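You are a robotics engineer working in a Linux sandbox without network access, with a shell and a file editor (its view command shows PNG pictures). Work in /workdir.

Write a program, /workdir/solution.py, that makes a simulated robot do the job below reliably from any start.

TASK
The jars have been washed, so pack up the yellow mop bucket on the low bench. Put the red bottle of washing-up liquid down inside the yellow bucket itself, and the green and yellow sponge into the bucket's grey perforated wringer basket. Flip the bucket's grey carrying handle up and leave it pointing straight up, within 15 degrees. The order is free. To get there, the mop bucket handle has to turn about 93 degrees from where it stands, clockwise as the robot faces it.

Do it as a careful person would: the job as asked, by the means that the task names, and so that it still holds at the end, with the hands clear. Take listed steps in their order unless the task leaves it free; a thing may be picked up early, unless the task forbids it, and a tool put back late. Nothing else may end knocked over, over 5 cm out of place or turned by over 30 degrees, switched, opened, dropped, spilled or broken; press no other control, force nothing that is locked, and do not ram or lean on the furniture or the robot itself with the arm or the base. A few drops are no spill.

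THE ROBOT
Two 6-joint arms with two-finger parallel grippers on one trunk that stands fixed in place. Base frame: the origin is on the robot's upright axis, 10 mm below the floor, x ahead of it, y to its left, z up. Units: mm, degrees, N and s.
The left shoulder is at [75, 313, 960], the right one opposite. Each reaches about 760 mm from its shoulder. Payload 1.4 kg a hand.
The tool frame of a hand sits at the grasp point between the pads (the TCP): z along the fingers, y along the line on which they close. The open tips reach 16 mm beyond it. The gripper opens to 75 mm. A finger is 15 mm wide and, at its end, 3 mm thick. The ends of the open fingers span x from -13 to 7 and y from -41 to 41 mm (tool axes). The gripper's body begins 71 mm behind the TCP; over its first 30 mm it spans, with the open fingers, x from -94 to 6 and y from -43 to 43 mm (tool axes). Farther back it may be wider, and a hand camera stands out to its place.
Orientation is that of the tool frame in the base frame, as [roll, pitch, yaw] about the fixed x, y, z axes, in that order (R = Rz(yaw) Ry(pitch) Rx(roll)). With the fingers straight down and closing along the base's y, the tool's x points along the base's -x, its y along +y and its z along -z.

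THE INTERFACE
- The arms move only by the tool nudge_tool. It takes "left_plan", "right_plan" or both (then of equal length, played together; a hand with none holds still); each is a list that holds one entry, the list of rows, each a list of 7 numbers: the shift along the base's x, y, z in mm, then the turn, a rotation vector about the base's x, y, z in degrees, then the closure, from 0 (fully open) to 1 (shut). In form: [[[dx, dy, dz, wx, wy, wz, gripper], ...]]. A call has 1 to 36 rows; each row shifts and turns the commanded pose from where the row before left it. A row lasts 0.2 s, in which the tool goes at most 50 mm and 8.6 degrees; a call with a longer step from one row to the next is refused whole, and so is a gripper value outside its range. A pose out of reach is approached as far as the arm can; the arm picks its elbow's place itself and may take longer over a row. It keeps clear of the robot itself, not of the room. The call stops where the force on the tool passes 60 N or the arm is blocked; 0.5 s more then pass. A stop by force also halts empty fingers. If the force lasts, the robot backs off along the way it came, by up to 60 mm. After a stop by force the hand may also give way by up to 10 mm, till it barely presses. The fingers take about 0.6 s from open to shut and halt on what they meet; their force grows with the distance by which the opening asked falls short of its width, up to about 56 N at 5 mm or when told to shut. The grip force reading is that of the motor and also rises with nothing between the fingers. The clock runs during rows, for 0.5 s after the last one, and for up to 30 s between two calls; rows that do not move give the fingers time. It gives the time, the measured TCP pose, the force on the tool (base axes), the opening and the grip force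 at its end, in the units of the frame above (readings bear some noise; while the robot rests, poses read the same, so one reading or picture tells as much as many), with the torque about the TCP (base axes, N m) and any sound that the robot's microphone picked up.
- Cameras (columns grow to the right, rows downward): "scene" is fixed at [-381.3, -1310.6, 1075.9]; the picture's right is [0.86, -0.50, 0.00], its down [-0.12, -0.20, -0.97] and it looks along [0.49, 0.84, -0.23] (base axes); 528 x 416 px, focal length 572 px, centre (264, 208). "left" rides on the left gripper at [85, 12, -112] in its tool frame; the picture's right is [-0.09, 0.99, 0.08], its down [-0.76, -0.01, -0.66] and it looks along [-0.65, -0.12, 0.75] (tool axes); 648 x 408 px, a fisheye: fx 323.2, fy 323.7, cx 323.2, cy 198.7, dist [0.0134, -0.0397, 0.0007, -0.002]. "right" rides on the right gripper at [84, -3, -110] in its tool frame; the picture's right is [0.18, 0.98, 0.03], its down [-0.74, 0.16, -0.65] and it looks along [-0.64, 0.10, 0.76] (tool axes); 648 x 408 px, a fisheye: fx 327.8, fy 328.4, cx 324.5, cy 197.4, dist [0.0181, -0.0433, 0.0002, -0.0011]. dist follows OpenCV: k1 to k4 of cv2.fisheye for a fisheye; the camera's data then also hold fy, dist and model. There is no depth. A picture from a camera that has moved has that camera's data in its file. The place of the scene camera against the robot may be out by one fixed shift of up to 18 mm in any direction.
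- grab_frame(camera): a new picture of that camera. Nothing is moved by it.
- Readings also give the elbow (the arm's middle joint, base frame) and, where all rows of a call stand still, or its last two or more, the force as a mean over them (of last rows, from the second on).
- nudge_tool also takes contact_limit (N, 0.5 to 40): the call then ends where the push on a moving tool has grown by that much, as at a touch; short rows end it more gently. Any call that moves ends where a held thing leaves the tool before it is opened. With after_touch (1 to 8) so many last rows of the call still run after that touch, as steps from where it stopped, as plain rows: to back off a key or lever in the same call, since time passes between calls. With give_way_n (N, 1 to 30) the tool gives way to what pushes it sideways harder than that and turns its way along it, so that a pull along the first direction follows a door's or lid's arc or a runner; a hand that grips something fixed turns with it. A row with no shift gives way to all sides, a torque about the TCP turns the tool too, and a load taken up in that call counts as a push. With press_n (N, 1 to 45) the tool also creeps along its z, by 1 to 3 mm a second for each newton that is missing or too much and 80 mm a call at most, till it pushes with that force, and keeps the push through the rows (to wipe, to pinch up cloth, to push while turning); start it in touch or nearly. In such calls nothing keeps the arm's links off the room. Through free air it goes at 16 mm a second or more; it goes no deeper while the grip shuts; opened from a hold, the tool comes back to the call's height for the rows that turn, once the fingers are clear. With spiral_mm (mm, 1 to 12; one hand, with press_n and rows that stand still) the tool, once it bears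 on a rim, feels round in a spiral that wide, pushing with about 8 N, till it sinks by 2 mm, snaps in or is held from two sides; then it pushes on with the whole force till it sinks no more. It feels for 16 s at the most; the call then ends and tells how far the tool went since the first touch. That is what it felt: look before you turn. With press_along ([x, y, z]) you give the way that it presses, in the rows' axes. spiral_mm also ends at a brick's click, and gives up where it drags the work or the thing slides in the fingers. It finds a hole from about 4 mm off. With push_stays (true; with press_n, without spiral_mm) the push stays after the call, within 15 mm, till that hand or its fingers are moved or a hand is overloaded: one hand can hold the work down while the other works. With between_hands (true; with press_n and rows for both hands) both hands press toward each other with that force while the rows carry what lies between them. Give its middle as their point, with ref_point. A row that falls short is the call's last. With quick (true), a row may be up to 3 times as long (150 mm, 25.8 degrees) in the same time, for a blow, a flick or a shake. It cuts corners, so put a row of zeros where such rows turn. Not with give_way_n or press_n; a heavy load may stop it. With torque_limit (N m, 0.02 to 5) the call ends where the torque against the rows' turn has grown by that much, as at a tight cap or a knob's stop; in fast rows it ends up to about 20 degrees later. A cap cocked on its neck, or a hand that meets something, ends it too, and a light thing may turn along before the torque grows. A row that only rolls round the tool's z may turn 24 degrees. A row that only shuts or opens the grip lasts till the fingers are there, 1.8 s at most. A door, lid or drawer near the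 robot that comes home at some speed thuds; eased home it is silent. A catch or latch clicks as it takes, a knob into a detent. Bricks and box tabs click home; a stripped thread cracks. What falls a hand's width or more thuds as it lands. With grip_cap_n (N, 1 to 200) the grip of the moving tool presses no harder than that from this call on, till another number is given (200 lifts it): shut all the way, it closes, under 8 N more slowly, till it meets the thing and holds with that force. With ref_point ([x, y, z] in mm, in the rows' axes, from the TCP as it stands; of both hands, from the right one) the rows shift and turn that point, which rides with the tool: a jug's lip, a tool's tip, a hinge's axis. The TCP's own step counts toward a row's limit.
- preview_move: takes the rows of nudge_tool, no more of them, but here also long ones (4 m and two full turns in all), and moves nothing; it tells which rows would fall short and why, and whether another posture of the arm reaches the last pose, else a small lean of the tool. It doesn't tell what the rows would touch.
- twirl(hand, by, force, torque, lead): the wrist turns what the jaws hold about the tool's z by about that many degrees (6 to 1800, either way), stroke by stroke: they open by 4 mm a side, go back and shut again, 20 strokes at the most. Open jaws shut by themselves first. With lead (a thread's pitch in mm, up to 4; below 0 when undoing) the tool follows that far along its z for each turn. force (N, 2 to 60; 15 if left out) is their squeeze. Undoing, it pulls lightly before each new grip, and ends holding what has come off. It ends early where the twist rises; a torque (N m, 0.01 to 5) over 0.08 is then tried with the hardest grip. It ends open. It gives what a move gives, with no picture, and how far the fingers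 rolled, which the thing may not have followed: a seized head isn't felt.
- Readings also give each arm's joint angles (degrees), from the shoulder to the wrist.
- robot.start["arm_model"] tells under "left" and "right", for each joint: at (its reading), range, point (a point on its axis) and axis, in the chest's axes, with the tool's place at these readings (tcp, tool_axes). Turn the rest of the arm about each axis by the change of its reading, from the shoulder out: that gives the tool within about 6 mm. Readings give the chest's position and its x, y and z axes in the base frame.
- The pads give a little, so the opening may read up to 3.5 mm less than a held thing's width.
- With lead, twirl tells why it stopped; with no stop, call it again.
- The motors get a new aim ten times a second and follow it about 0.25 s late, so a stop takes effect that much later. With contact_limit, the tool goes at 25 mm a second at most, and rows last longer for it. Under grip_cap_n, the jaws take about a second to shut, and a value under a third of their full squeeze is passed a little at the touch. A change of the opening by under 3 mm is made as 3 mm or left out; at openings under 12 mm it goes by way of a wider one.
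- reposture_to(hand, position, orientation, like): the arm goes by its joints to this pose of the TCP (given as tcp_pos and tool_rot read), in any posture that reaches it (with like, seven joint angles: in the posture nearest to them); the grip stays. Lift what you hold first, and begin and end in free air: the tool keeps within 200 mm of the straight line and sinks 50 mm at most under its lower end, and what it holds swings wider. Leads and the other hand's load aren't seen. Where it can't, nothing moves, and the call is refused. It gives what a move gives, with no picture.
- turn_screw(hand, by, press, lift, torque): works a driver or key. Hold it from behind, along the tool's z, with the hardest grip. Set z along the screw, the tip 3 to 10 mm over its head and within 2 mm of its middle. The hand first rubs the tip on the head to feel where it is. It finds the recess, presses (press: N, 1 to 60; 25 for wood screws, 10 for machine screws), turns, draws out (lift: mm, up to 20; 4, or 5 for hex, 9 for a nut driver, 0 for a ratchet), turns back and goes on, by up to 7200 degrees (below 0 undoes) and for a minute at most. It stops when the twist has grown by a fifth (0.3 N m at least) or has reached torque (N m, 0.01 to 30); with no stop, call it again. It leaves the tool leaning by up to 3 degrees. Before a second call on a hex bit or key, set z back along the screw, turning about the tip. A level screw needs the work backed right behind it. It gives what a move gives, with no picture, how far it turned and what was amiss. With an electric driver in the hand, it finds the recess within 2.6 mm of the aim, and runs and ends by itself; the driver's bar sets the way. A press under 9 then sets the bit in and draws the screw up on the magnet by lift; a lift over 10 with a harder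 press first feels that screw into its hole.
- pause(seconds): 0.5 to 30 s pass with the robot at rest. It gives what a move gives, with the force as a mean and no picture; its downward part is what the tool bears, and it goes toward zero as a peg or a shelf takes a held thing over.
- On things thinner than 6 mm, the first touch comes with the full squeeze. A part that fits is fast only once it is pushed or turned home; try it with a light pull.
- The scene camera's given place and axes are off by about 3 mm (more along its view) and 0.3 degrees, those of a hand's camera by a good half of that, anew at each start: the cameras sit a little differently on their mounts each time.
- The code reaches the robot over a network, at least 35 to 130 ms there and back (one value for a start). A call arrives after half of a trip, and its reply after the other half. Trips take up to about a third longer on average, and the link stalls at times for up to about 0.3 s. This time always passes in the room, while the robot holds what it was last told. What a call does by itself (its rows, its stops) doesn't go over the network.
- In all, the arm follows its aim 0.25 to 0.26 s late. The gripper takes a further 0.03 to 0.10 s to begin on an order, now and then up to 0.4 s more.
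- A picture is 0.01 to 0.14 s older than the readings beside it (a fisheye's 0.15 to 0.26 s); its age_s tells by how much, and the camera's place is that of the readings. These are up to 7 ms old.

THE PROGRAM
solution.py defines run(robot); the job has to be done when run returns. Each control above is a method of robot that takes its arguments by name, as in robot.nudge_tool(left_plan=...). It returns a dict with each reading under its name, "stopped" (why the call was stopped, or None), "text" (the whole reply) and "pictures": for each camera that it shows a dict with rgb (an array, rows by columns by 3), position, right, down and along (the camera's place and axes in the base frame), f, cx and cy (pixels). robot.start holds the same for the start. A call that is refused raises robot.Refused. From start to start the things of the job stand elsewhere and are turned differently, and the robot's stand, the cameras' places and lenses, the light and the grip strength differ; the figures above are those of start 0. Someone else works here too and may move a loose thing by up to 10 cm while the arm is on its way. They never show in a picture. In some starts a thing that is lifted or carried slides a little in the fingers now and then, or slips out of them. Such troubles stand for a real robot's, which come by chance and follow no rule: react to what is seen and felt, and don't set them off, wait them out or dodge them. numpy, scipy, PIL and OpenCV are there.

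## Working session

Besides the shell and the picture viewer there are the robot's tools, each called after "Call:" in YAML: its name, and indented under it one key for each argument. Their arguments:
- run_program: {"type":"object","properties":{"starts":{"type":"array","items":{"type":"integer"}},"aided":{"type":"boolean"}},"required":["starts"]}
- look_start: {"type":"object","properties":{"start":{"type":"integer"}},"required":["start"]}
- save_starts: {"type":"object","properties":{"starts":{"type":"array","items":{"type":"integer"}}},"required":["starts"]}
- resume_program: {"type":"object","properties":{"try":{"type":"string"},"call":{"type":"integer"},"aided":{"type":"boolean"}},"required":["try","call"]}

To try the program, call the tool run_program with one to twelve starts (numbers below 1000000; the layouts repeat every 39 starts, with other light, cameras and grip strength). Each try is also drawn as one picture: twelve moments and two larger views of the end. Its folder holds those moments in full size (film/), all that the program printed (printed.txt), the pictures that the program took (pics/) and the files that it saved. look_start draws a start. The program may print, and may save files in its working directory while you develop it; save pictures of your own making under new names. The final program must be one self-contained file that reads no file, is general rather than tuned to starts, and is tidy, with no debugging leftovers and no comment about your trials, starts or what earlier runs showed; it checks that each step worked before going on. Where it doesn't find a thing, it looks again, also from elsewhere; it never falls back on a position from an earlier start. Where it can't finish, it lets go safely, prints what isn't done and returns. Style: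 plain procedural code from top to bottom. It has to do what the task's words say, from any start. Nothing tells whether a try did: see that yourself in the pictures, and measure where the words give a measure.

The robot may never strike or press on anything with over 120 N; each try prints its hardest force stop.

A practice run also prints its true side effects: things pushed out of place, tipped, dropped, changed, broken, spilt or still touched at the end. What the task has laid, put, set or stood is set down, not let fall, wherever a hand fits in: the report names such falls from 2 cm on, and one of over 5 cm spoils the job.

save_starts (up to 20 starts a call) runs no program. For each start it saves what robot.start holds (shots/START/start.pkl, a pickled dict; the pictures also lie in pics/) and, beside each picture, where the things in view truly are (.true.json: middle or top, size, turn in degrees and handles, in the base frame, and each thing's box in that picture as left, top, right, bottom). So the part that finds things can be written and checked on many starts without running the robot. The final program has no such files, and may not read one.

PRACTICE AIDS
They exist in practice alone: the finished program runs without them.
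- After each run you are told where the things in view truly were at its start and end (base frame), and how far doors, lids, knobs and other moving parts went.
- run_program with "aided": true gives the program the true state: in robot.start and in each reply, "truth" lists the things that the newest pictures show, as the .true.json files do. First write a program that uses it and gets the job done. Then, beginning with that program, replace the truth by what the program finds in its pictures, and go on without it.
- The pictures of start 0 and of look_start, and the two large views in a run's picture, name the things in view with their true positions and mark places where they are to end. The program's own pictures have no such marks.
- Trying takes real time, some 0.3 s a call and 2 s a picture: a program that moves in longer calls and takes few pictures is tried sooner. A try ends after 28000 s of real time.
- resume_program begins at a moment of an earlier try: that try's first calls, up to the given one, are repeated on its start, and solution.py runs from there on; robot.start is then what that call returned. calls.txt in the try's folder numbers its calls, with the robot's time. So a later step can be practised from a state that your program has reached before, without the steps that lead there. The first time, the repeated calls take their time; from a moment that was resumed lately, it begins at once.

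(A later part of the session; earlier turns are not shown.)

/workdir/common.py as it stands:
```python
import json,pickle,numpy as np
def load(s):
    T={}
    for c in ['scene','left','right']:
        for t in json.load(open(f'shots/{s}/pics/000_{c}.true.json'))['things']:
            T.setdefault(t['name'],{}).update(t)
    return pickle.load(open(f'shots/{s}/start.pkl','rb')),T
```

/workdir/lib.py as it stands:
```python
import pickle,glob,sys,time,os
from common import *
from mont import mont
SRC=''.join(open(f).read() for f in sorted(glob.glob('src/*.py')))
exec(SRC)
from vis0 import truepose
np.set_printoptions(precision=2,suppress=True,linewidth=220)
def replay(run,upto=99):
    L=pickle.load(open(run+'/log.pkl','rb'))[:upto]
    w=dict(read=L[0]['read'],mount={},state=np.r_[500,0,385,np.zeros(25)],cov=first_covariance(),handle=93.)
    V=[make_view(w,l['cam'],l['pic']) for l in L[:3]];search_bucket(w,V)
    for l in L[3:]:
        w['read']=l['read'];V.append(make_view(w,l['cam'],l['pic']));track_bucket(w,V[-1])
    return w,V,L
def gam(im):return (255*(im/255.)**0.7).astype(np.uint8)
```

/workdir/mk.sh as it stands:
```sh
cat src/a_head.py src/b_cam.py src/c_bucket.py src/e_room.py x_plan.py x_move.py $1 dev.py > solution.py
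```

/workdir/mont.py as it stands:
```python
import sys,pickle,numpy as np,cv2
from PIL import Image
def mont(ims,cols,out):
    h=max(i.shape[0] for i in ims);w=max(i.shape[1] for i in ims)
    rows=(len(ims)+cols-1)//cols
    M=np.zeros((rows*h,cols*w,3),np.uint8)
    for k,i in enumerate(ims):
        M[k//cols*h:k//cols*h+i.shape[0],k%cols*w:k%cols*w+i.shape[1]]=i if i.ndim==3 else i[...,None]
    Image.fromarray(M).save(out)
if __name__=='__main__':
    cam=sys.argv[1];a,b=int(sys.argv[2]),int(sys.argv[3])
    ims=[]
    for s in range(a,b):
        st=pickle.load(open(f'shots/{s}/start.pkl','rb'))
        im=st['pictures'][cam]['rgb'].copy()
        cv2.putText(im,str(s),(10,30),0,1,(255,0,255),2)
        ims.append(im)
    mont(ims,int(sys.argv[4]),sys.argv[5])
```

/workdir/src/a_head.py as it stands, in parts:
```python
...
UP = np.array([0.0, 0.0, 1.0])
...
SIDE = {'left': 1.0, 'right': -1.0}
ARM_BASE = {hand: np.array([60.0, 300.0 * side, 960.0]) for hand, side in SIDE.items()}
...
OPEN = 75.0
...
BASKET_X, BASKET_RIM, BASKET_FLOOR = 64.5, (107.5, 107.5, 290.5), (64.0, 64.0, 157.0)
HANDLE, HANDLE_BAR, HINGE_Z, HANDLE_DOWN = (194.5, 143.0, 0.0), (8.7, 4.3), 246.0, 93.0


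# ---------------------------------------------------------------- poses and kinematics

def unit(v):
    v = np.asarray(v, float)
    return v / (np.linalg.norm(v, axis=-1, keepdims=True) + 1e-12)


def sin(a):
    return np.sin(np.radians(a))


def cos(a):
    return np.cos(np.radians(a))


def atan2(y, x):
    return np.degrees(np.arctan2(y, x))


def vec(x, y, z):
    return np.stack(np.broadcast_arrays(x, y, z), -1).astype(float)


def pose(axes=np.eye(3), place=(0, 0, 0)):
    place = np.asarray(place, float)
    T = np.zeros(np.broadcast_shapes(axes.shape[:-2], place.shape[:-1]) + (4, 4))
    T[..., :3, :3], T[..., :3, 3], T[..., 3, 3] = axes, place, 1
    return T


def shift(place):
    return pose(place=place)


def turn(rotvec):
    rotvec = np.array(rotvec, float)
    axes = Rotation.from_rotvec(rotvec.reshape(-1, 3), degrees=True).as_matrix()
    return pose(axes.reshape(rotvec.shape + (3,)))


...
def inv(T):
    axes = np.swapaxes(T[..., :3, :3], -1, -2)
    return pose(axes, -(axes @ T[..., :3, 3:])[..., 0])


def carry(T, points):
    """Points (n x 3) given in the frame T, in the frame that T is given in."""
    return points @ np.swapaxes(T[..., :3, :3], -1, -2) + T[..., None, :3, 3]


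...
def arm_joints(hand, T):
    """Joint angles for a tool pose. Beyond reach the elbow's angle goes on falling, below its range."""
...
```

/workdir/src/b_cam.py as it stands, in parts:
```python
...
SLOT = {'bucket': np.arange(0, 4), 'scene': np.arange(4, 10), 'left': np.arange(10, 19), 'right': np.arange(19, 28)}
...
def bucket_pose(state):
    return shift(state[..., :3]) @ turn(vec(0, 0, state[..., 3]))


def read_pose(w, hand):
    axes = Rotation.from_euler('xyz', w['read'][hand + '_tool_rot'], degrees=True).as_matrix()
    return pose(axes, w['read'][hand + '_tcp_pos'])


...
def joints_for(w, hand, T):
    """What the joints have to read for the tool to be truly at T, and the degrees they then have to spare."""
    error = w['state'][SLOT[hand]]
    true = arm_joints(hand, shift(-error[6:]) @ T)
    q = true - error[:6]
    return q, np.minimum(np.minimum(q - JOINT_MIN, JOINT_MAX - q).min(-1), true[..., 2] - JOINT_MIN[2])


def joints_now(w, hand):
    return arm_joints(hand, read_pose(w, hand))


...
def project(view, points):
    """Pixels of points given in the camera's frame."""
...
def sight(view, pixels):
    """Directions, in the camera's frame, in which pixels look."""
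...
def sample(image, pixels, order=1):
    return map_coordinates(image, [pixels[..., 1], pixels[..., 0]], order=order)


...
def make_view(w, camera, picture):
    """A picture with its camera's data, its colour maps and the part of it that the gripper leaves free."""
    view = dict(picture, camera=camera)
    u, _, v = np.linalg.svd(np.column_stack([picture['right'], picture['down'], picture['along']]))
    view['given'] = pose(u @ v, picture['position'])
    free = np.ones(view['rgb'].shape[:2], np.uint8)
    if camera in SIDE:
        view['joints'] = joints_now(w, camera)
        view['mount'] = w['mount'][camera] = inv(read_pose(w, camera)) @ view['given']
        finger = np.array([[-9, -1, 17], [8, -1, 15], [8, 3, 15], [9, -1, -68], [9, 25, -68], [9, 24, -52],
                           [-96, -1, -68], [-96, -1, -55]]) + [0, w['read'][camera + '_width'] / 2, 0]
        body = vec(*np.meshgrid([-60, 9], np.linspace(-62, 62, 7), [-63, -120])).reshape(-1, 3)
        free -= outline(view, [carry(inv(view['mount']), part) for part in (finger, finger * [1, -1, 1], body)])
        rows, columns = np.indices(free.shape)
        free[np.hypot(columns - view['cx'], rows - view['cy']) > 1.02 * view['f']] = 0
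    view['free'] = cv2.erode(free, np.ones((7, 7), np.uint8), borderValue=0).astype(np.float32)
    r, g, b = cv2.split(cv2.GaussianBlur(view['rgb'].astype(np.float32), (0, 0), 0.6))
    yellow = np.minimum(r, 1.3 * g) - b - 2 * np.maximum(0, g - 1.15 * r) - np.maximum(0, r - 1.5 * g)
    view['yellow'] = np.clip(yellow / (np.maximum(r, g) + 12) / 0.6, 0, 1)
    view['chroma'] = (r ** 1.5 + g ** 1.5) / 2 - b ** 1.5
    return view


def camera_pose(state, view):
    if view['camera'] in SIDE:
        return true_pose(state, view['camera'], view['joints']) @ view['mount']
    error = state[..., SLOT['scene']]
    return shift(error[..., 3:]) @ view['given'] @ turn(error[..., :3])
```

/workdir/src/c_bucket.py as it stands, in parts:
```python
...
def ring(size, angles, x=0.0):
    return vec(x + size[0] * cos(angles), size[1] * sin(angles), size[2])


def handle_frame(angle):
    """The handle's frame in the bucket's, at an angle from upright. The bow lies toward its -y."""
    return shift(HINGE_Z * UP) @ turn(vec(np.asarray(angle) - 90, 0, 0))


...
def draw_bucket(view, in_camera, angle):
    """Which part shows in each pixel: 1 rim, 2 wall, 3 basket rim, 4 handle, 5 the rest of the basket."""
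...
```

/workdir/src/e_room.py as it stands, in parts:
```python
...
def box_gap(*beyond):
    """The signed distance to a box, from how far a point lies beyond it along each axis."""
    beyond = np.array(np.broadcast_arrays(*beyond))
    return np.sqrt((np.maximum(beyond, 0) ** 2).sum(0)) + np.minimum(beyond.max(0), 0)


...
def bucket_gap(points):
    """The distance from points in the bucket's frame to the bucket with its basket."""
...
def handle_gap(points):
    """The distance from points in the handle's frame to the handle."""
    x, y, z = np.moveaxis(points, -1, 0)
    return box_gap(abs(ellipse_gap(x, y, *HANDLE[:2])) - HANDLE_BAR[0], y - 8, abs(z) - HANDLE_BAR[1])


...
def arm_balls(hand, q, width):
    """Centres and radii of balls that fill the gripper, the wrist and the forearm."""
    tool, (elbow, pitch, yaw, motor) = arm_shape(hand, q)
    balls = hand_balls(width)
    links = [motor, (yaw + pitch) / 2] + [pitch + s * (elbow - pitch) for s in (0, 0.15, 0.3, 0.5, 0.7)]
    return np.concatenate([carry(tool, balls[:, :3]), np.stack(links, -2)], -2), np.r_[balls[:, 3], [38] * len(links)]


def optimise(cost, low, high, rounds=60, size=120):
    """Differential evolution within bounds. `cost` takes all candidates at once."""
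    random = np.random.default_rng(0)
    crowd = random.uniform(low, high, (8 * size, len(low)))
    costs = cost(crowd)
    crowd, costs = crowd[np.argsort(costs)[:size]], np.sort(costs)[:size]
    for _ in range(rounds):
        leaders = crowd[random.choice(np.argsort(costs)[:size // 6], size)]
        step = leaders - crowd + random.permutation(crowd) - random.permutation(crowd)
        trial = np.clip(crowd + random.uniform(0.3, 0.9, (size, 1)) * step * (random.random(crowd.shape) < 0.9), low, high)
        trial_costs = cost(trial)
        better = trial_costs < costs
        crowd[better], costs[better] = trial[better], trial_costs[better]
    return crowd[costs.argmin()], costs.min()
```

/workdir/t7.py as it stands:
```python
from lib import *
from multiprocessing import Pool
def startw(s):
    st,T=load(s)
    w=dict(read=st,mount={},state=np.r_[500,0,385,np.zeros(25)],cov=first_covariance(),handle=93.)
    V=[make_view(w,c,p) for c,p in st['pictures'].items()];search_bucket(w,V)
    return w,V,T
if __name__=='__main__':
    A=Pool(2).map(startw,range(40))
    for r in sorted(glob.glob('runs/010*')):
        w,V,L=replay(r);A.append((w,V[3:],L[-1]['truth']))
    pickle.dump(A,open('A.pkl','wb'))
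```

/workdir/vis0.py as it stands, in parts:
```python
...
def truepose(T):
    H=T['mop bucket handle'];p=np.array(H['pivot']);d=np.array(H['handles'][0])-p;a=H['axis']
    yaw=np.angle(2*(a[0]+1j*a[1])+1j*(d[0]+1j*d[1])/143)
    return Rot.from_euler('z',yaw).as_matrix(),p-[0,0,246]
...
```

View /workdir/v/a.png

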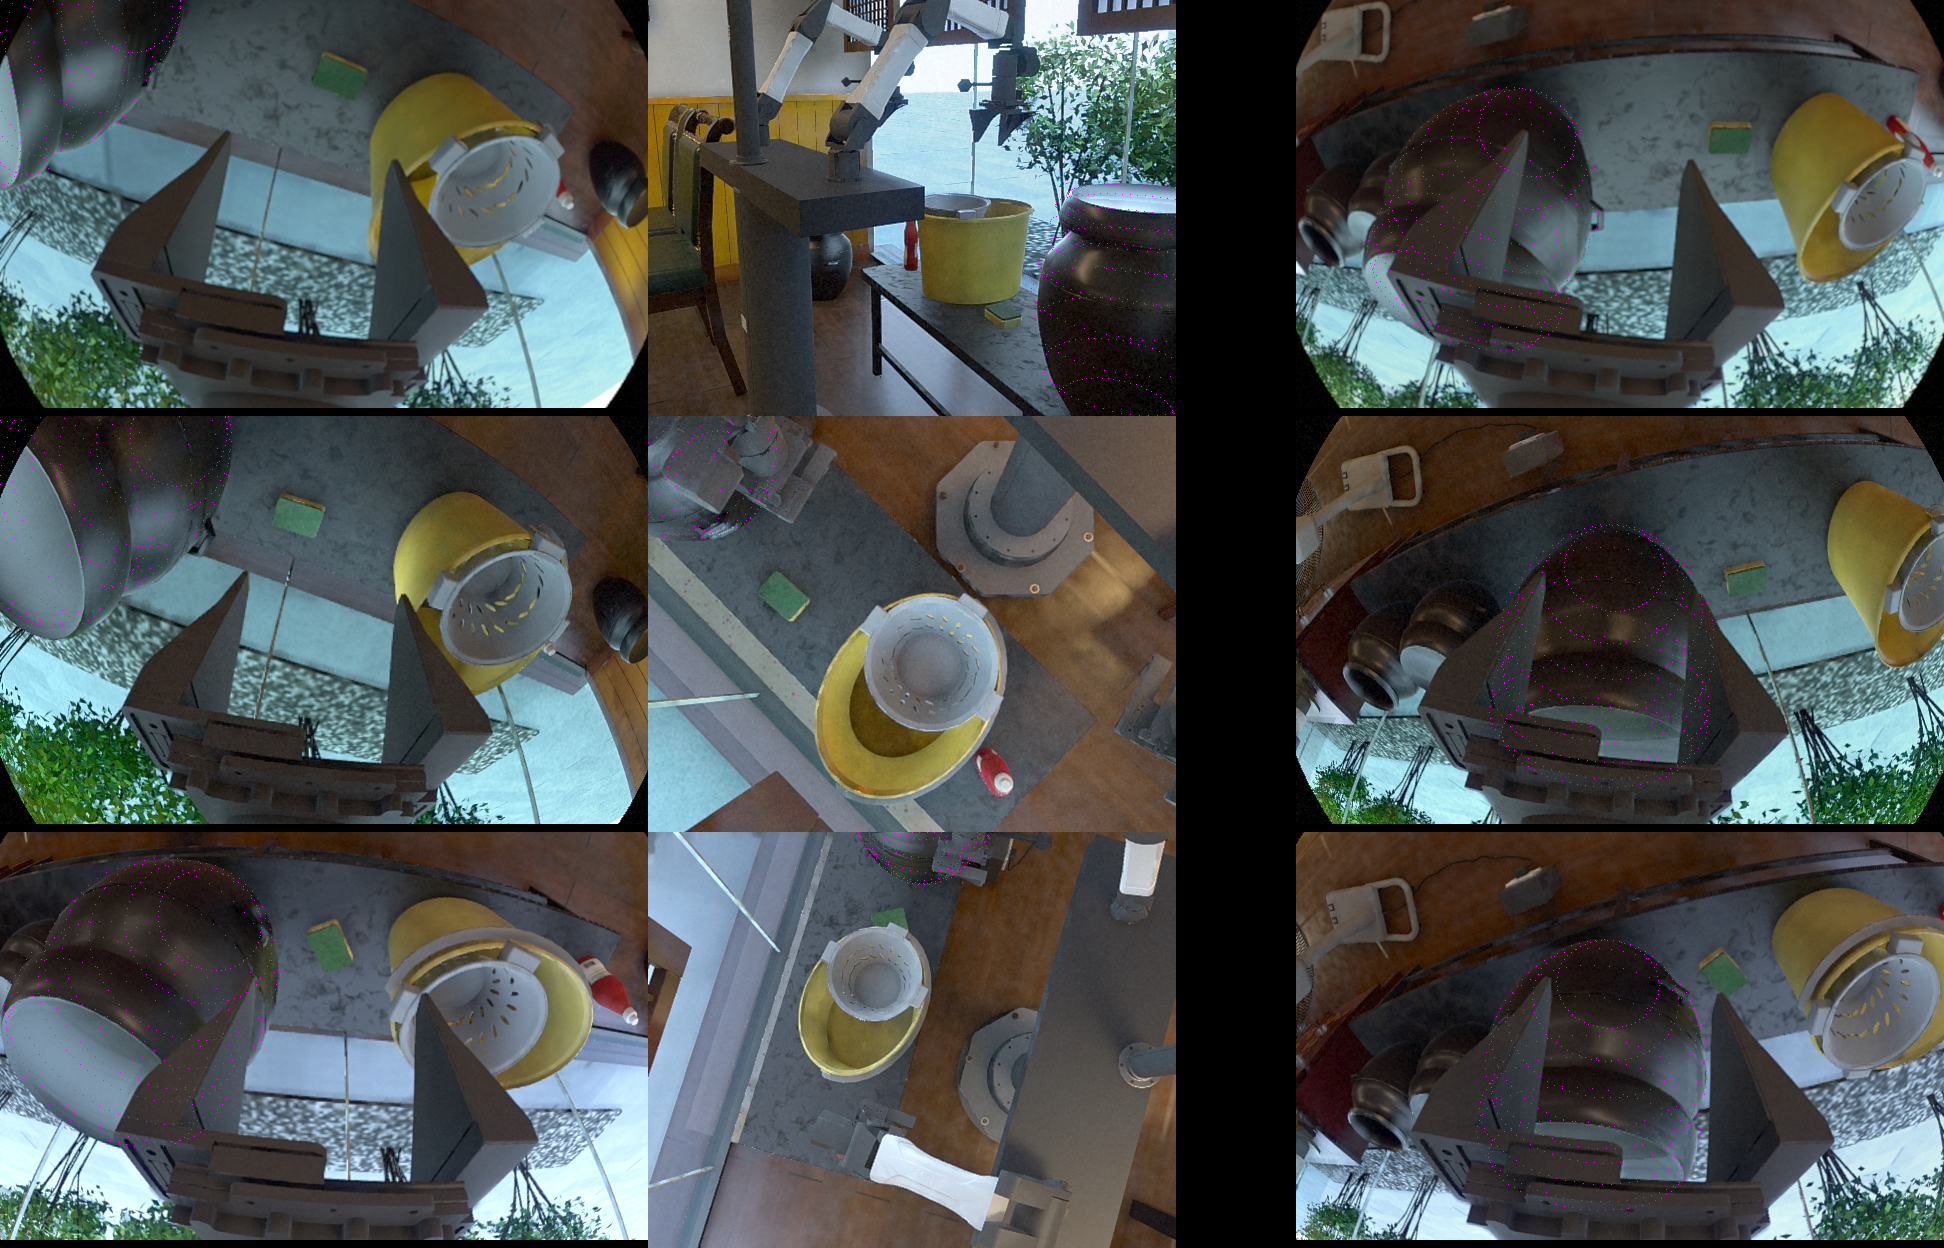

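```bash
cd /workdir && export OMP_NUM_THREADS=1 OPENBLAS_NUM_THREADS=1 && python - <<'E'
s=open('src/b_cam.py').read()
s=s.replace("""    view['chroma'] = (r ** 1.5 + g ** 1.5) / 2 - b ** 1.5
""","""    view['chroma'] = (r ** 1.5 + g ** 1.5) / 2 - b ** 1.5
    r, g, b = cv2.split(cv2.GaussianBlur(view['rgb'].astype(np.float32), (0, 0), 1.0))
    view['bottle'] = (r - np.maximum(g, b)) / (r + 30)
    view['sponge'] = (g - np.maximum(r, 0.35 * r + 0.65 * b)) / (g + 20)
    view['light'] = np.log(r + g + b + 20)
""")
open('src/b_cam.py','w').write(s)
E
cat > src/f_things.py <<'E'


# ---------------------------------------------------------------- seeing the bottle, the sponge and the jar

def thing_solids(name):
    """A thing's convex parts about its middle, each with how much of it shows the thing's colour."""
    if name == 'sponge':
        return [(share, vec(*np.meshgrid([-45, 45], [-30, 30], z)).reshape(-1, 3))
                for share, z in ((0.45, [-15, 9]), (1.0, [9, 15]))]
    return [(share, np.vstack([ring(size, np.arange(0, 360, 30)) for size in BOTTLE[part]]) - 112 * UP)
            for share, part in ((0.4, slice(0, 3)), (1.0, slice(2, 7)), (0.0, slice(7, None)))]


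def patches(view, name):
    """The patches of a thing's colour, the most vivid first."""
    colour, least = view[name] * view['free'], {'bottle': 0.38, 'sponge': 0.1}[name]
    count, labels, stats, _ = cv2.connectedComponentsWithStats((colour > least).astype(np.uint8))
    vivid = np.bincount(labels.ravel(), (colour - least).ravel()) / stats[:, 4] ** 0.75
    for i in np.argsort(-vivid):
        if i and stats[i, 4] >= 40:
            yield np.argwhere(labels == i)[:, ::-1]


def fit_thing(w, view, name, patch, poses, low, high):
    """The pose, out of `poses(p)`, whose outline matches a patch best, and the share of the patch it explains."""
    eye = camera_pose(w['state'], view)
    level = np.percentile(view[name][patch[:, 1], patch[:, 0]], 75)
    bucket = cv2.dilate(draw_bucket(view, inv(eye) @ bucket_pose(w['state']), w['handle']), np.ones((5, 5))) > 0
    paint = np.clip((view[name] / level - {'bottle': 0.6, 'sponge': 0.4}[name]) / 0.2, 0, 1)
    if name == 'sponge':
        paint = np.maximum(paint * (view['yellow'] < 0.5), np.clip(2 * view['yellow'] - 0.3, 0, 0.45) * ~bucket)
    seen = view['free'] * np.maximum(~bucket, paint > 0.5)
    scale = 45 / np.ptp(patch, axis=0).max()
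    offset = 60 - scale * patch.mean(0)
    paint, seen = (cv2.warpAffine(image.astype(np.float32), np.c_[scale * np.eye(2), offset], (120, 120))
                   for image in (paint, seen))
    seen, solids = (seen > 0.5).astype(np.uint8), thing_solids(name)

    def cost(p):
        parts = [carry(inv(eye) @ poses(p), points) for _, points in solids]
        corners = [np.round(16 * (scale * project(view, part) + offset)).astype(np.int32) for part in parts]
        costs = []
        for i, order in enumerate(np.argsort([-np.linalg.norm(part.mean(1), axis=1) for part in parts], axis=0).T):
            drawn = np.zeros_like(paint)
            for k in order:
                cv2.fillConvexPoly(drawn, cv2.convexHull(corners[k][i]), solids[k][0], 8, 4)
            costs.append(cv2.norm(drawn, paint, cv2.NORM_L2SQR, seen))
        return np.array(costs)

    p, miss = optimise(cost, low, high, 30, 12 * len(low))
    return poses(p[None])[0], 1 - miss / ((paint ** 2 * seen).sum() + 1)


def spot_thing(w, view, name):
    """The pose of a thing that rests on the bench, or None if the view does not show it."""
    eye, bench = camera_pose(w['state'], view), w['state'][2] + 3
    for patch in patches(view, name):
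        ray, best = eye[:3, :3] @ sight(view, patch.mean(0)), (0.7, None)
        for rank, (tipped, height, patch_height) in enumerate(RESTS[name]):
            distance = (bench + patch_height - eye[2, 3]) / min(ray[2], -1e-3)
            spot = (eye[:3, 3] + distance * ray)[:2]
            if not 400 < len(patch) * (distance / view['f']) ** 2 < 16000 or np.hypot(*(spot - w['state'][:2])) > 650:
                continue
            T, share = fit_thing(w, view, name, patch,
                                 lambda p: shift(vec(p[:, 0], p[:, 1], bench + height)) @ turn(p[:, 2:] * UP) @ turn([tipped, 0, 0]),
                                 [*spot - 60, -180], [*spot + 60, 180])
            best = max(best, (share - 0.05 * (rank > 0), T), key=lambda entry: entry[0])
        if best[1] is not None:
            w['share'] = best[0]
            return best[1]
    return None


def spot_jar(w, view):
    """The middle of the big jar's foot, from its dark outline and its bright lid, or None if it is out of view."""
    eye = camera_pose(w['state'], view)
    grid = vec(*np.meshgrid(np.arange(200, 900, 8), np.arange(-850, 100, 8)), w['state'][2]).reshape(-1, 1, 3)
    z = np.linspace(0, 320, 14)
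    r, to_eye = np.interp(z, *JAR), eye[:3, 3] - grid
    spread = (r + np.gradient(r, z) * (to_eye[..., 2] - z)) / np.hypot(to_eye[..., 0], to_eye[..., 1])
    spread = np.degrees(np.arccos(np.clip(spread, -1, 1)))
    angles = atan2(to_eye[..., 1], to_eye[..., 0]) + np.c_[spread, -spread, np.tile(np.arange(0, 360, 15), (len(grid), 1))]
    r, z, dark = np.r_[r, r, [JAR[1][-1]] * 24], np.r_[z, z, [JAR[0][-1]] * 24], np.r_[[1] * 28, [-1] * 24]
    light = np.where(view['free'] > 0, view['light'], np.nan)
    inner, outer = (sample(light, np.clip(project(view, carry(inv(eye), grid + vec(
        (r + d) * cos(angles), (r + d) * sin(angles), z))), 0, np.subtract(light.shape[::-1], 1))) for d in (-9, 9))
    score = np.nansum(np.clip(dark * (outer - inner), -0.2, 0.4) - 0.05, axis=1)
    w['share'] = score.max()
    return grid[score.argmax(), 0] if score.max() > 0 else None
E
python - <<'E'
s=open('/workdir/src/a_head.py').read()
s=s.replace("""246.0, 93.0
""","""246.0, 93.0

# The bottle's rings from foot to nozzle, the big jar's radius over its height, and the ways in which the loose
# things can rest: how far they are tipped, and the heights of their middle and of their coloured part.
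BOTTLE = [(35, 22, 0), (39, 25, 15), (37, 24, 115), (38, 24, 130), (33, 22, 150), (21, 17, 175), (14, 14, 192),
          (15, 15, 192), (15, 15, 211), (8, 8, 225)]
JAR = [0, 80, 170, 240, 300, 345, 385, 420, 444], [115, 150, 175, 182, 172, 148, 152, 145, 122]
RESTS = {'bottle': [(0, 112, 150), (90, 25, 25)], 'sponge': [(0, 16, 30), (90, 30, 30), (180, 15, 5)]}
""")
open('/workdir/src/a_head.py','w').write(s)
E
python t7.py; cat > t10.py <<'E'
from lib import *
from multiprocessing import Pool
A=pickle.load(open('A.pkl','rb'))
def syaw(T):
    c=np.array(T['sponge']['corners'])[:,:2];d=max([c[1]-c[0],c[2]-c[1]],key=np.linalg.norm);return atan2(d[1],d[0])
def one(k):
    w,V,T=A[k];o=f'{k} '
    for v in V:
      for n,tn in (('bottle','washing-up liquid'),('sponge','sponge')):
        t=time.time();P=spot_thing(w,v,n)
        if P is not None:
            y=T[tn]['yaw'] if n=='bottle' else syaw(T)
            o+=f"| {v['camera'][0]}{n[0]} {np.round(P[:3,3]-T[tn]['centre']).astype(int)} {(atan2(P[1,0],P[0,0])-y+90)%180-90:.0f} {w['share']:.2f} "
      if v['camera']=='right' and k>=40:
        j=spot_jar(w,v);o+=f"| jar {j[:2]-T.get('jar lid',{'centre':[0,0]})['centre'][:2]} {w['share']:.1f} "
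    return o
t=time.time()
for o in Pool(2).map(one,range(25,len(A))):print(o)
print(time.time()-t)
E
python t10.py
```

```text
25 | sb [ 3 -3  0] 2 0.83 | ss [4 0 0] 1 0.73 | rb [-9 -8  0] 6 0.80 | rs [ 2 -3  0] 1 0.97 | lb [-4  0  0] -0 0.83 | ls [-1  0  0] 2 0.97 
26 | sb [-1 -4  1] -8 0.84 | ss [-1 -2  2] 1 0.81 | rb [-4 -7  1] 14 0.81 | rs [-5 -1  2] 0 0.98 | lb [-4  2  1] 4 0.80 | ls [0 6 2] 1 0.94 
27 | ss [ 6 -3 -1] 1 0.96 | rb [  2 -10  -1] -20 0.77 | rs [ 3 -6 -1] -1 0.97 | lb [ 2 -1 -1] 1 0.86 
28 | sb [ 2 -3  1] 6 0.81 | ss [ 4 -1  1] -0 0.96 | rb [ 0 -8  1] -23 0.79 | rs [-1 -2  1] -1 0.94 | lb [-3 -3  1] 8 0.85 | ls [ 4 -1  1] 2 0.96 
29 | sb [5 0 2] -0 0.86 | ss [2 1 2] 1 0.95 | rb [-5 -7  2] 11 0.86 | rs [3 0 2] 0 0.98 | lb [-5  1  2] 3 0.84 
30 | sb [ 0 11  0] 5 0.81 | ss [1 0 0] 1 0.72 | rb [ -3 -10   0] -9 0.80 | rs [ 4 -6  0] 1 0.97 | lb [-3 -3  0] 6 0.86 | ls [ 3 -2  0] -0 0.89 
31 | ss [ -2 -10   0] 3 0.76 | rb [ -5 -10   0] -10 0.80 | rs [ 1 -3  0] 0 0.96 | lb [-1  0  0] 2 0.86 | ls [-1  0  0] 1 0.88 
32 | ss [798 137  20] 5 0.81 | rb [-2 -6  6] -7 0.89 | rs [-5  2  6] 0 0.95 | ls [-6  5  6] 2 0.75 
33 | sb [ 1  6 -2] 5 0.82 | ss [ 6  7 -2] -1 0.88 | rb [11  9 -2] -0 0.79 | rs [-8  2 -2] -3 0.94 | lb [-3 -1 -2] -7 0.85 | ls [10 -3 -2] 0 0.93 
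34 | ss [-1 16  1] 8 0.82 | rb [-3 -6  1] -0 0.78 | rs [-3 -6  1] 1 0.97 | lb [-7 -7  1] 0 0.87 | ls [ 2 -5  1] 0 0.97 
35 | sb [  2 -24   0] 55 0.79 | ss [ 5 -3  0] -2 0.73 | rb [ 6 -2  0] -19 0.80 | rs [-4  2  0] -1 0.94 | lb [1 1 0] 6 0.83 | ls [0 3 0] -2 0.96 
36 | sb [ 1 -1  1] -0 0.83 | ss [ 1 -4  1] -1 0.74 | rb [-3 -4  1] -7 0.82 | rs [-1 -5  1] 0 0.96 | lb [-2 -1  1] -7 0.86 
37 | sb [ 1 21  1] -7 0.81 | ss [ 2 -3  2] 1 0.88 | rb [-1 -3  1] -3 0.81 | rs [ 0 -2  2] 0 0.90 | lb [0 0 1] 1 0.85 | ls [0 0 2] 0 0.95 
38 | sb [-7 -2  6] 2 0.80 | ss [-6  0  7] 0 0.93 | rb [-13  -3   6] 22 0.75 | rs [-5  1  7] 1 0.90 | lb [-9  1  6] -4 0.79 | ls [-5  3  7] -2 0.94 
39 | sb [ 7 -8  0] -7 0.85 | ss [ 7 -9  0] 0 0.95 | rb [ 4 -8  0] -14 0.77 | rs [ 1 -8  0] -0 0.97 | lb [-1  0  0] -34 0.79 | ls [ 7 -3  0] -3 0.92 
40 | lb [ 5 -3 -2] -9 0.82 | ls [ 19 -27  -2] 85 0.93 | rs [ 3  2 -2] -1 0.97 | jar [ 8. -6.] 5.5 | rb [ 34 -15 -89] 79 0.73 | rs [ 2 -9 -2] -0 0.96 | jar [ 16. -14.] 5.9 
41 | lb [ 0  3 -4] -14 0.81 | ls [ 0  4 -4] 4 0.92 | rs [ 8  4 -4] -0 0.97 | jar [11.  8.] 7.8 | sb [ 6 -3 -4] -6 0.82 | ss [ 7  0 -4] 0 0.96 | rs [ 6 -3 -4] 2 0.97 | jar [11.  8.] 5.0 
42 | lb [-2 -1  3] 1 0.89 | rs [-1 -4  4] 0 0.97 | jar [816.  22.] 4.4 | sb [ -60 -315  -84] -71 0.71 | ss [ 1 -7  4] 2 0.85 | rb [ 341 -800  -84] -8 0.84 | rs [-12 -29   4] 0 0.94 | jar [800. -34.] 7.9 
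43 | lb [-1  2  3] -20 0.82 | rs [2 1 3] 0 0.88 | jar [-1. -4.] 8.8 | sb [ 4 -4  3] -4 0.83 | ss [243 280   3] -59 0.70 | rs [-2 -2  3] -1 0.82 | jar [-1. -4.] 6.9 
44 | lb [-4  4 -1] 2 0.84 | ls [ 0  4 -1] -1 0.76 | rs [ 2  3 -1] -1 0.94 | jar [-6.  4.] 6.1 | sb [-26  51  -1] 5 0.73 | ss [-2  5 -1] -0 0.78 | rs [-1 -1 -1] -1 0.92 | jar [10.  4.] 6.4 
45 | lb [-2  2  0] 1 0.83 | rb [-4 -9  0] 14 0.90 | rs [ 0 -2  0] -1 0.94 | jar [-7.  6.] 7.7 | sb [ 0 -2  0] -1 0.86 | ss [-1 -2  0] 1 0.96 | rb [-10 -18   0] 18 0.97 | rs [-2 -1  0] 0 0.93 | jar [-7. -2.] 7.4 
46 | lb [-1  0 -1] -0 0.85 | rb [-3 -4 -1] -8 0.81 | rs [ 2  1 -1] -0 0.94 | jar [6. 7.] 5.3 | ss [ 5 -3 -1] 1 0.96 | rs [-1 -5 -1] -1 0.90 | jar [-98. -41.] 6.8 
47 | lb [-5  3  2] -5 0.84 | rs [-2  3  2] 0 0.98 | jar [-50.   3.] 7.6 | sb [ 3 -1  2] -1 0.86 | ss [0 1 2] -1 0.95 | rb [ -3 -14   2] -20 0.94 | rs [-1 -2  2] 0 0.98 | jar [-82. -37.] 5.6 
48 | lb [-4  2  0] -0 0.87 | ls [6 0 0] 0 0.81 | rb [-2 -4  0] -4 0.80 | rs [ 8 -1  0] 1 0.96 | jar [17.  7.] 6.4 | sb [ 0 16  0] 3 0.81 | ss [3 3 0] 2 0.76 | rb [-36  17 -87] 86 0.77 | rs [ 5 -2  0] 1 0.97 | jar [25. -1.] 6.5 
49 | lb [-8 -1  1] 1 0.88 | ls [-2 -2  1] 0 0.98 | rb [-12 -16   1] 3 0.76 | rs [-3  4  1] 0 0.96 | jar [ 21. 384.] 4.9 | ss [-4 17  1] 9 0.78 | rs [-5 -6  1] 0 0.95 | jar [ 5. -8.] 5.4 
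50 | lb [-1  1  1] 5 0.85 | ls [439 339  16] 82 0.84 | rb [ -5 -12   1] -25 0.91 | rs [ 0 -3  2] -1 0.97 | jar [16. 13.] 4.8 | sb [ 0 -6  1] -2 0.85 | ss [ 1 -4  2] 1 0.95 | rb [-6 -5  1] 60 0.98 | rs [-1 -3  2] 1 0.98 | jar [-8. -3.] 5.3 
51 | lb [-5  5  3] 3 0.84 | ls [-2  3  3] 1 0.97 | rb [-9  8  3] 56 0.90 | rs [2 5 3] -0 0.97 | jar [-17.   6.] 5.5 | sb [-4  0  3] 3 0.87 | rb [-11  -7   3] 40 0.89 | rs [0 1 3] 1 0.98 | jar [-113.  -42.] 5.8 
14.38472056388855
```

```bash
cd /workdir && export OMP_NUM_THREADS=1 OPENBLAS_NUM_THREADS=1 && cat > t11.py <<'E'
from lib import *
for run in sorted(glob.glob(sys.argv[1])):
    if not os.path.exists(run+'/calls.pkl'):continue
    C=pickle.load(open(f'{run}/calls.pkl','rb'));L=pickle.load(open(f'{run}/log.pkl','rb'))
    w=dict(read=L[0]['read']);aim={h:read_pose(w,h) for h in SIDE};D={h:[] for h in SIDE}
    for n,kw,r in C:
        if n!='nudge_tool':continue
        h='left' if 'left_plan' in kw else 'right'
        Q=[arm_joints(h,aim[h])]
        for row in kw[h+'_plan'][0]:
            aim[h]=pose((turn(row[3:6])@aim[h])[:3,:3],aim[h][:3,3]+row[:3]);Q.append(arm_joints(h,aim[h]))
        w['read']=r
        if r['stopped']:break
        if r[h+'_width']>70 and Q[-1][2]>15:D[h].append((joints_now(w,h)-Q[-1],Q[-1]-Q[max(0,len(Q)-6)]))
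    for h in SIDE:
        if len(D[h])<4:continue
        e,m=np.array(D[h]).transpose(1,0,2)
        print(run[5:],h[0],' | '.join(' '.join(f'{np.mean(e[m[:,j]*s>1.5,j]):.2f}~{np.std(e[m[:,j]*s>1.5,j]):.2f}' if (m[:,j]*s>1.5).any() else '-' for s in (1,-1)) for j in range(6)))
E
python t11.py 'runs/00*'
```

```text
009_start2 r -0.51~0.48 0.20~0.04 | -0.99~0.28 1.17~0.21 | -0.39~0.40 0.53~0.48 | 0.23~0.84 0.42~0.21 | - 0.74~0.00 | -0.46~0.00 0.07~0.00
009_start28 r -0.21~0.00 0.92~0.00 | -0.76~0.15 1.14~0.14 | -0.52~0.34 0.73~0.32 | 0.21~0.80 0.74~0.19 | -0.42~0.00 - | - 0.45~0.02
009_start35 r - 0.11~0.12 | -0.81~0.19 1.26~0.32 | -0.58~0.25 0.32~0.25 | -0.44~0.30 0.37~0.21 | - 0.56~0.00 | - 0.35~0.42
```

```bash
cd /workdir && export OMP_NUM_THREADS=1 OPENBLAS_NUM_THREADS=1 && python - <<'E'
s=open('src/e_room.py').read()
s=s.replace('''def optimise(''','''def thing_balls(name):
    """Centres and radii of balls that fill a thing, about its middle."""
    if name == 'sponge':
        return vec(*np.meshgrid([-40, -14, 14, 40], [-25, 0, 25], [-10, 10])).reshape(-1, 3), np.full(24, 5)
    body = vec(*np.meshgrid([-14, 14], [0], [-92, -65, -38, -10, 18])).reshape(-1, 3)
    return np.vstack([body, vec(0, 0, [50, 75, 100])]), np.r_[[25] * 10, 25, 17, 15]


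def gaps(w, points, angle=None, skip=None):
    """How far points are from the bucket, from its handle, from the bench, and from all else but the thing `skip`."""
    local = carry(inv(bucket_pose(w['state'])), points)
    x, y, z = np.moveaxis(points, -1, 0)
    others = [box_gap(x - 135, abs(y) - 430, abs(z - 840) - 45), np.hypot(x, y) - 75]
    if w['jar'] is not None:
        height = local[..., 2]
        others.append(box_gap(np.hypot(x - w['jar'][0], y - w['jar'][1]) - np.interp(height, *JAR), height - JAR[0][-1]))
    if w['bottle'] is not None and skip != 'bottle':
        x, y, z = np.moveaxis(carry(inv(w['bottle']), points), -1, 0)
        others.append(box_gap(np.hypot(x, y) - np.interp(z, [20, 80], [38, 15]), abs(z) - 113))
    on_handle = carry(inv(handle_frame(w['handle'] if angle is None else angle)), local)
    return np.array([bucket_gap(local), handle_gap(on_handle), local[..., 2] - 3, np.min(others, axis=0)])


def room(w, hand, T, width, angle=None, skip=None):
    """For poses of the tool: the degrees that the joints have to spare, and the gaps of each ball of the arm."""
    q, spare = joints_for(w, hand, T)
    points, radii = arm_balls(hand, q + w['state'][SLOT[hand][:6]], width)
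    return spare, gaps(w, points + T[..., None, :3, 3], angle, skip) - radii


def lack(value, wanted):
    return np.maximum(0, wanted - value)


def optimise(''')
s=s.replace('''    """Centres and radii of balls that fill the gripper, the wrist and the forearm."""''','''    """Centres, measured from the grasp point, and radii of balls that fill the gripper, the wrist and the forearm."""''')
s=s.replace('''    return np.concatenate([carry(tool, balls[:, :3]), np.stack(links, -2)], -2), np.r_[balls[:, 3], [38] * len(links)]''','''    centres = np.concatenate([carry(tool, balls[:, :3]), np.stack(links, -2)], -2)
    return centres - tool[..., None, :3, 3], np.r_[balls[:, 3], [38] * len(links)]''')
open('src/e_room.py','w').write(s)
E
cat > src/h_plan.py <<'E'


# ---------------------------------------------------------------- choosing grasps and places

def bearing(hand, point):
    return atan2(point[..., 1] - ARM_BASE[hand][1], point[..., 0] - ARM_BASE[hand][0])


def attitude(heading, lean, slope, roll):
    """A tool that points down, then is rolled, leant sideways and sloped toward a heading."""
    return (turn(vec(0, 0, heading)) @ turn(vec(0, -slope, 0)) @ turn(vec(lean, 0, 0)) @ turn(vec(0, 0, -roll))
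            @ np.diag([-1.0, 1, -1, 1]))


def rising(T, slant, heights):
    """Poses on the way up from T."""
    return shift(np.reshape(heights, (-1, 1, 1)) * vec(slant[:, 0], slant[:, 1], 1)) @ T


def bottle_places(w, hand, held, p):
    """Ways out from the bottle standing in the bucket, their cost, and the least room that they leave."""
    middle = carry(bucket_pose(w['state']), vec(p[:, 0], p[:, 1], 119))
    camera_side = inv(held)[..., :3, 0] - inv(held)[..., :3, 2]
    heading = bearing(hand, middle) + p[:, 2] - atan2(-camera_side[..., 1], -camera_side[..., 0])
    way = rising(shift(middle) @ turn(vec(0, 0, heading)) @ inv(held), p[:, 3:], [0, 20, 45, 80, 130, 210, 315])
    spare, arm = room(w, hand, way, 44, skip='bottle')
    points, radii = thing_balls('bottle')
    least = np.minimum(arm[:2].min((0, 1, 3)), (gaps(w, carry(way @ held, points))[:2] - radii).min((0, 1, 3)) - 3)
    cost = lack(least, 25) + 3 * lack(least, 9) + 3 * lack(spare.min(0), 4) + lack(arm[3].min((0, 2)), 25)
    return way, cost + 5 * (p[:, 3:] ** 2).sum(1), least - 3 * lack(spare.min(0), 4)


def sponge_places(w, hand, held, p):
    """Ways out from the sponge at the basket's bottom, their cost, and the least room that they leave."""
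    floor = carry(bucket_pose(w['state']), vec([BASKET_X], 0, BASKET_FLOOR[2] + 3))
    T = attitude(bearing(hand, floor), p[:, 3], p[:, 4], p[:, 5])
    points, radii = thing_balls('sponge')
    points = carry(T @ held, points)
    offset = p[:, :3] - np.c_[points.mean(1)[:, :2], (points[..., 2] - radii).min(1)]
    x, y, z = np.moveaxis(points + offset[:, None], -1, 0)
    way = rising(shift(floor + offset) @ T, p[:, 6:], [0, 15, 35, 60, 100, 165])
    spare, arm = room(w, hand, way, 70)
    inside = (BASKET_FLOOR[0] - 2 + 0.33 * z - np.hypot(x, y) - radii).min(1)
    entry = (gaps(w, carry(way[2:] @ held, thing_balls('sponge')[0]))[:2] - radii).min((0, 1, 3))
    least = np.minimum(arm[:2].min((0, 1, 3)), np.minimum(inside + 8, entry + 3))
    cost = (0.3 * lack(least, 16) + 4 * lack(least, 9) + 3 * lack(spare.min(0), 2) + lack(arm[3].min((0, 2)), 25)
            + p[:, 2] + SETTLE * (z.mean(1) - p[:, 2] - 15))
    w['dbg'] = p[0, 2], z.mean(1)[0] - 15
    return way, cost + 2 * (p[:, 6:] ** 2).sum(1), least - 3 * lack(spare.min(0), 2) - lack(12, p[:, 2])


SETTLE = 0.3
PLACES = {'bottle': (bottle_places, [-140, -75, -130, -0.3, -0.3], [-50, 75, 130, 0.3, 0.3]),
          'sponge': (sponge_places, [-45, -45, 0, -50, -20, -118, -0.6, -0.6], [45, 45, 40, 50, 75, 118, 0.6, 0.6])}


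def bottle_grasps(w, hand, p):
    """Pinches of the standing bottle's cap, and their cost."""
    cap = carry(w['bottle'], vec([0], 0, 89))
    return shift(cap) @ attitude(bearing(hand, cap) + p[:, 0], 0, p[:, 1], 0) @ shift([3, 0, 0]), (p[:, 0] / 80) ** 2


def sponge_grasps(w, hand, p):
    """Pinches across the sponge, from either end, and their cost."""
    sponge = w['sponge']
    top = sponge[:3, 3] + abs(sponge[2, :3]) @ [45, 30, 15] * UP
    level = shift(top) @ turn(vec(0, 0, atan2(sponge[1, 0], sponge[0, 0]) + 180 * (p[:, 0] > 0)))
    T = level @ shift(vec(p[:, 1], 0, -p[:, 2])) @ turn(vec(p[:, 3], 0, 0)) @ attitude(p[:, 4], 0, p[:, 5], 0)
    return T, 0.5 * (14 - p[:, 2]) + (p[:, 3] / 6) ** 2 + (p[:, 4] / 4) ** 2 + (p[:, 1] / 20) ** 2


GRASPS = {'bottle': (bottle_grasps, [-110, -25], [110, 60]),
          'sponge': (sponge_grasps, [-1, -30, 4, -15, -10, -45], [1, 30, 14, 15, 10, 65])}


def plan_grasp(w, hand, name):
    """The grasp that suits both picking the thing up and putting it in. Gives it, how far it is out of bounds,
    and the room that it leaves in the bucket."""
    (grasps, low, high), (places, place_low, place_high) = GRASPS[name], PLACES[name]

    def judge(p):
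        T, cost = grasps(w, hand, p[:, :len(low)])
        spare, arm = room(w, hand, np.array([T, T @ shift([0, 0, -50]), shift(70 * UP) @ T]), OPEN, skip=name)
        fault = (lack(spare.min(0), 2) + lack(arm[2].min((0, 2)), 3) + lack(arm[2, ..., 30:].min((0, 2)), 12)
                 + lack(arm[:2].min((0, 1, 3)), 10) + lack(arm[3].min((0, 2)), 20))
        _, place_cost, least = places(w, hand, inv(T) @ w[name], p[:, len(low):])
        comfort = 0.1 * lack(arm[[0, 1, 3]].min((0, 1, 3)), 45) + 0.1 * lack(spare.min(0), 15)
        return cost + 6 * fault + comfort + place_cost, T, fault, least

    p, _ = optimise(lambda p: judge(p)[0], low + place_low, high + place_high, 8 * len(low + place_low), 72)
    w['p'] = p
    return [part[0] for part in judge(p[None])]


def plan_place(w, hand, name):
    """The way out from where the held thing is best put down, and the room that it leaves."""
    places, low, high = PLACES[name]
    p, _ = optimise(lambda p: places(w, hand, w['held'], p)[1], low, high, 70, 72)
    way, _, least = places(w, hand, w['held'], p[None])
    return way[:, 0], least[0]
E
cat > t12.py <<'E'
from lib import *
from multiprocessing import Pool
np.set_printoptions(precision=0)
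def syaw(T):
    c=np.array(T['sponge']['corners'])[:,:2];d=max([c[1]-c[0],c[2]-c[1]],key=np.linalg.norm);return atan2(d[1],d[0])
def truew(s):
    st,T=load(s);Rb,pb=truepose(T);b=T['washing-up liquid']
    return dict(state=np.r_[pb-[0,0,3],atan2(Rb[1,0],Rb[0,0]),np.zeros(24)],handle=93.,jar=None,bottle=shift(b['centre'])@turn(b['yaw']*UP),sponge=shift(T['sponge']['centre'])@turn(syaw(T)*UP))
def one(s):
    w=truew(s);o=f"{s} y{w['state'][3]:.0f}"
    for n,h in (('bottle','left'),('sponge','right' if s!=11 else 'left')):
        t=time.time();c,T,f,l=plan_grasp(w,h,n)
        o+=f" | {n[0]} c{c:.0f} f{f:.0f} room{l:.0f} {np.round(w['p'][:-2]).astype(int)}"+(f" gap,centre {np.array(w['dbg'])}" if n=='sponge' else '')
    return o+f' {time.time()-t:.0f}s'
if __name__=='__main__':
    for o in Pool(2).map(one,range(39)):print(o)
E
python t12.py
```

```text
0 y164 | b c81 f0 room-7 [-17  59 -50   7   8] | s c68 f6 room12 [  1 -30   4 -15 -10  33  27   0   0   2  35 -79] gap,centre [ 0. 22.] 2s
1 y-178 | b c80 f0 room-7 [-34  60 -50   5  21] | s c13 f0 room9 [  1   0  11   0   0 -26 -18 -13   0  -7  16  -1] gap,centre [ 0. 27.] 2s
2 y1 | b c72 f0 room-5 [-23  60 -73  15  -4] | s c24 f0 room9 [ -1  30  12   0   0 -19 -22  11   7   2  59  13] gap,centre [ 7. 42.] 2s
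3 y-165 | b c72 f0 room-5 [-22  48 -97  -9 -53] | s c14 f0 room9 [ -1 -22   4  -7   1  -1 -13  -8   0   4   8   9] gap,centre [ 0. 11.] 1s
4 y170 | b c72 f0 room-5 [   0   40 -107  -45   12] | s c13 f0 room9 [ -1   6  12   0   0 -27 -21 -10   0  -6  23  15] gap,centre [ 0. 27.] 2s
5 y-178 | b c74 f0 room-5 [ -79   50 -124   -9   -3] | s c87 f0 room-7 [  1 -29   4   9  -2  27 -28 -35   0  13  60 -94] gap,centre [ 0. 25.] 1s
6 y2 | b c74 f0 room-5 [ -86   42 -101   -3   -3] | s c73 f0 room-2 [ -1 -27   5  -7  -2  43 -43 -16   7   5  57 -91] gap,centre [ 7. 37.] 1s
7 y24 | b c72 f0 room-5 [   0   14 -101    2  -50] | s c15 f0 room13 [  0  30  11   0   1 -27 -15 -15   0   0  46  -1] gap,centre [ 0. 31.] 2s
8 y-8 | b c72 f0 room-5 [  0  22 -98  -9  44] | s c8 f0 room14 [  0 -21  14   0   0  41 -17  -8   0  -1  15   3] gap,centre [ 0. 16.] 2s
9 y6 | b c72 f0 room-5 [   0   25 -101   24  -19] | s c34 f0 room-0 [  1  -8   4   0   0  24 -21   3  21   2  38  11] gap,centre [21. 34.] 2s
10 y-169 | b c72 f0 room-5 [ -46   53 -133   -7   14] | s c418 f64 room9 [ -1 -17   4 -15 -10  27  -3  33   0  -4  29  80] gap,centre [ 0. 22.] 2s
11 y-123 | b c72 f0 room-5 [  25   18 -107    8  -34] | s c144 f20 room16 [  0 -30   4  15   6  39 -10   8   0  14  16  -2] gap,centre [ 0. 16.] 2s
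12 y179 | b c72 f0 room-5 [  0  33 -87 -58  30] | s c13 f0 room9 [  1 -12   6   2   0 -10  -9 -18   0  -3  16 -16] gap,centre [ 0. 20.] 2s
13 y3 | b c72 f0 room-5 [ -8  45 -86  13  -9] | s c23 f0 room9 [  0  26   5   8   0  -2 -21 -11   0  -5  44  -3] gap,centre [ 0. 30.] 2s
14 y-175 | b c80 f0 room-7 [-14  60 -50   4  24] | s c14 f0 room13 [  1 -26   7   8   1  26 -11  -8   0   5  11   0] gap,centre [ 0. 11.] 2s
15 y-9 | b c72 f0 room-5 [  0  54 -90   1 -14] | s c9 f0 room14 [  0 -30  14   0   0  47  -9  -3   0   0  19   2] gap,centre [ 0. 17.] 2s
16 y-169 | b c72 f0 room-5 [   0   30 -104  -32   20] | s c10 f0 room9 [ -1 -26  10  -5   0  19  -7 -14   0  -2   8 -19] gap,centre [0. 8.] 2s
17 y-172 | b c80 f0 room-7 [ 15  60 -50   1  18] | s c14 f0 room14 [  0  22  11   0   2 -33 -16 -17   0   0  33  -4] gap,centre [ 0. 31.] 2s
18 y-87 | b c72 f0 room-5 [   0   24 -107   -1   -4] | s c7 f0 room12 [  0 -24  13   0   0  28 -12 -12   0   1   9  -6] gap,centre [ 0. 12.] 2s
19 y-6 | b c72 f0 room-5 [  0  38 -98   4  16] | s c28 f0 room9 [  0  18   4  -8   0   7 -23  -5   6  -6  42  18] gap,centre [ 6. 32.] 2s
20 y-12 | b c72 f0 room-5 [ -9  56 -85  10   9] | s c20 f0 room9 [  0   9   4  -1   1  -1 -22  -3   4  -5  37  16] gap,centre [ 4. 28.] 2s
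21 y-16 | b c72 f0 room-5 [   0   22 -109   -3  -65] | s c81 f2 room-1 [  0 -30   4   7  -2  43 -35 -31   2  -3  25 -91] gap,centre [ 2. 36.] 2s
22 y0 | b c72 f0 room-5 [   0   21 -111   -9   48] | s c70 f0 room-2 [ -1  29   7   1   3 -24 -24 -44   0  26  60 -66] gap,centre [ 0. 37.] 2s
23 y1 | b c72 f0 room-5 [   0   29 -101   19    1] | s c16 f0 room9 [  1  12   7   1  -1 -12 -23   2   0 -15  34  30] gap,centre [ 0. 28.] 2s
24 y-3 | b c72 f0 room-5 [   0   31 -101   12    7] | s c7 f0 room11 [  1 -24  14   0   0  27 -17  -2   0  -2   8  15] gap,centre [ 0. 12.] 2s
25 y-165 | b c72 f0 room-5 [   0   37 -109  -14   35] | s c23 f0 room9 [ -1  -1   4 -13   3  -1 -13 -17   1   6  31  -9] gap,centre [ 1. 26.] 2s
26 y-4 | b c72 f0 room-5 [   0   24 -104   10    6] | s c33 f0 room7 [  1 -23   8  -4   4  49  10  35  14  -4  48  81] gap,centre [14. 45.] 2s
27 y-99 | b c72 f0 room-5 [  0  30 -95 -32 -27] | s c12 f0 room16 [  0 -30   7  -3  -1  37  -6  -9   0  -1  16  -7] gap,centre [ 0. 14.] 2s
28 y-88 | b c72 f0 room-5 [   0   32 -111  -12   30] | s c8 f0 room14 [  0 -21  14   1   1  42 -15 -12   0   4  15 -11] gap,centre [ 0. 17.] 2s
29 y-160 | b c72 f0 room-5 [  0  43 -85 -31 -31] | s c41 f4 room16 [  1 -30   4   2   0  44  -8   4   0 -13  16  42] gap,centre [ 0. 15.] 2s
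30 y-151 | b c72 f0 room-5 [  0  44 -89 -26 -22] | s c7 f0 room9 [  0 -24  13   0   0  22  -3 -18   0   6   4 -51] gap,centre [ 0. 10.] 2s
31 y9 | b c72 f0 room-5 [  0  42 -88  18  17] | s c63 f0 room-1 [   1  -30    6    1    2   48  -30  -39    0    3   27 -115] gap,centre [ 0. 36.] 2s
32 y-8 | b c72 f0 room-5 [-56  45 -99   1   3] | s c21 f0 room9 [  0  30   4   4   0  -2 -23  -6   1  -4  47  15] gap,centre [ 1. 30.] 2s
33 y-86 | b c72 f0 room-5 [   0   28 -104  -27  -38] | s c22 f0 room9 [  1   8   4   3   0   5 -16 -15   6   0  37 -10] gap,centre [ 6. 29.] 2s
34 y74 | b c72 f0 room-5 [  0  31 -93  13  35] | s c60 f0 room-0 [  1 -28   5  -3   1  49 -34 -29   0   6  27  94] gap,centre [ 0. 37.] 2s
35 y89 | b c72 f0 room-5 [ -5  50 -95   7  49] | s c15 f0 room11 [ -1  24  11   0   0 -16 -13 -21   0   9  42 -17] gap,centre [ 0. 31.] 2s
36 y-158 | b c72 f0 room-5 [  0  39 -89 -27 -42] | s c11 f0 room10 [  1 -25  11   4   1  22  -4 -16   0   8   4 -35] gap,centre [0. 9.] 2s
37 y-80 | b c72 f0 room-5 [  0  31 -99 -13 -43] | s c15 f0 room9 [ -1  14  10   2  -1 -17 -20 -14   0   5  37  -7] gap,centre [ 0. 29.] 2s
38 y12 | b c72 f0 room-5 [   0   29 -102    4   19] | s c34 f0 room6 [  0   8   4   0   1  11 -23   3  16  -1  46  11] gap,centre [16. 39.] 2s
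```

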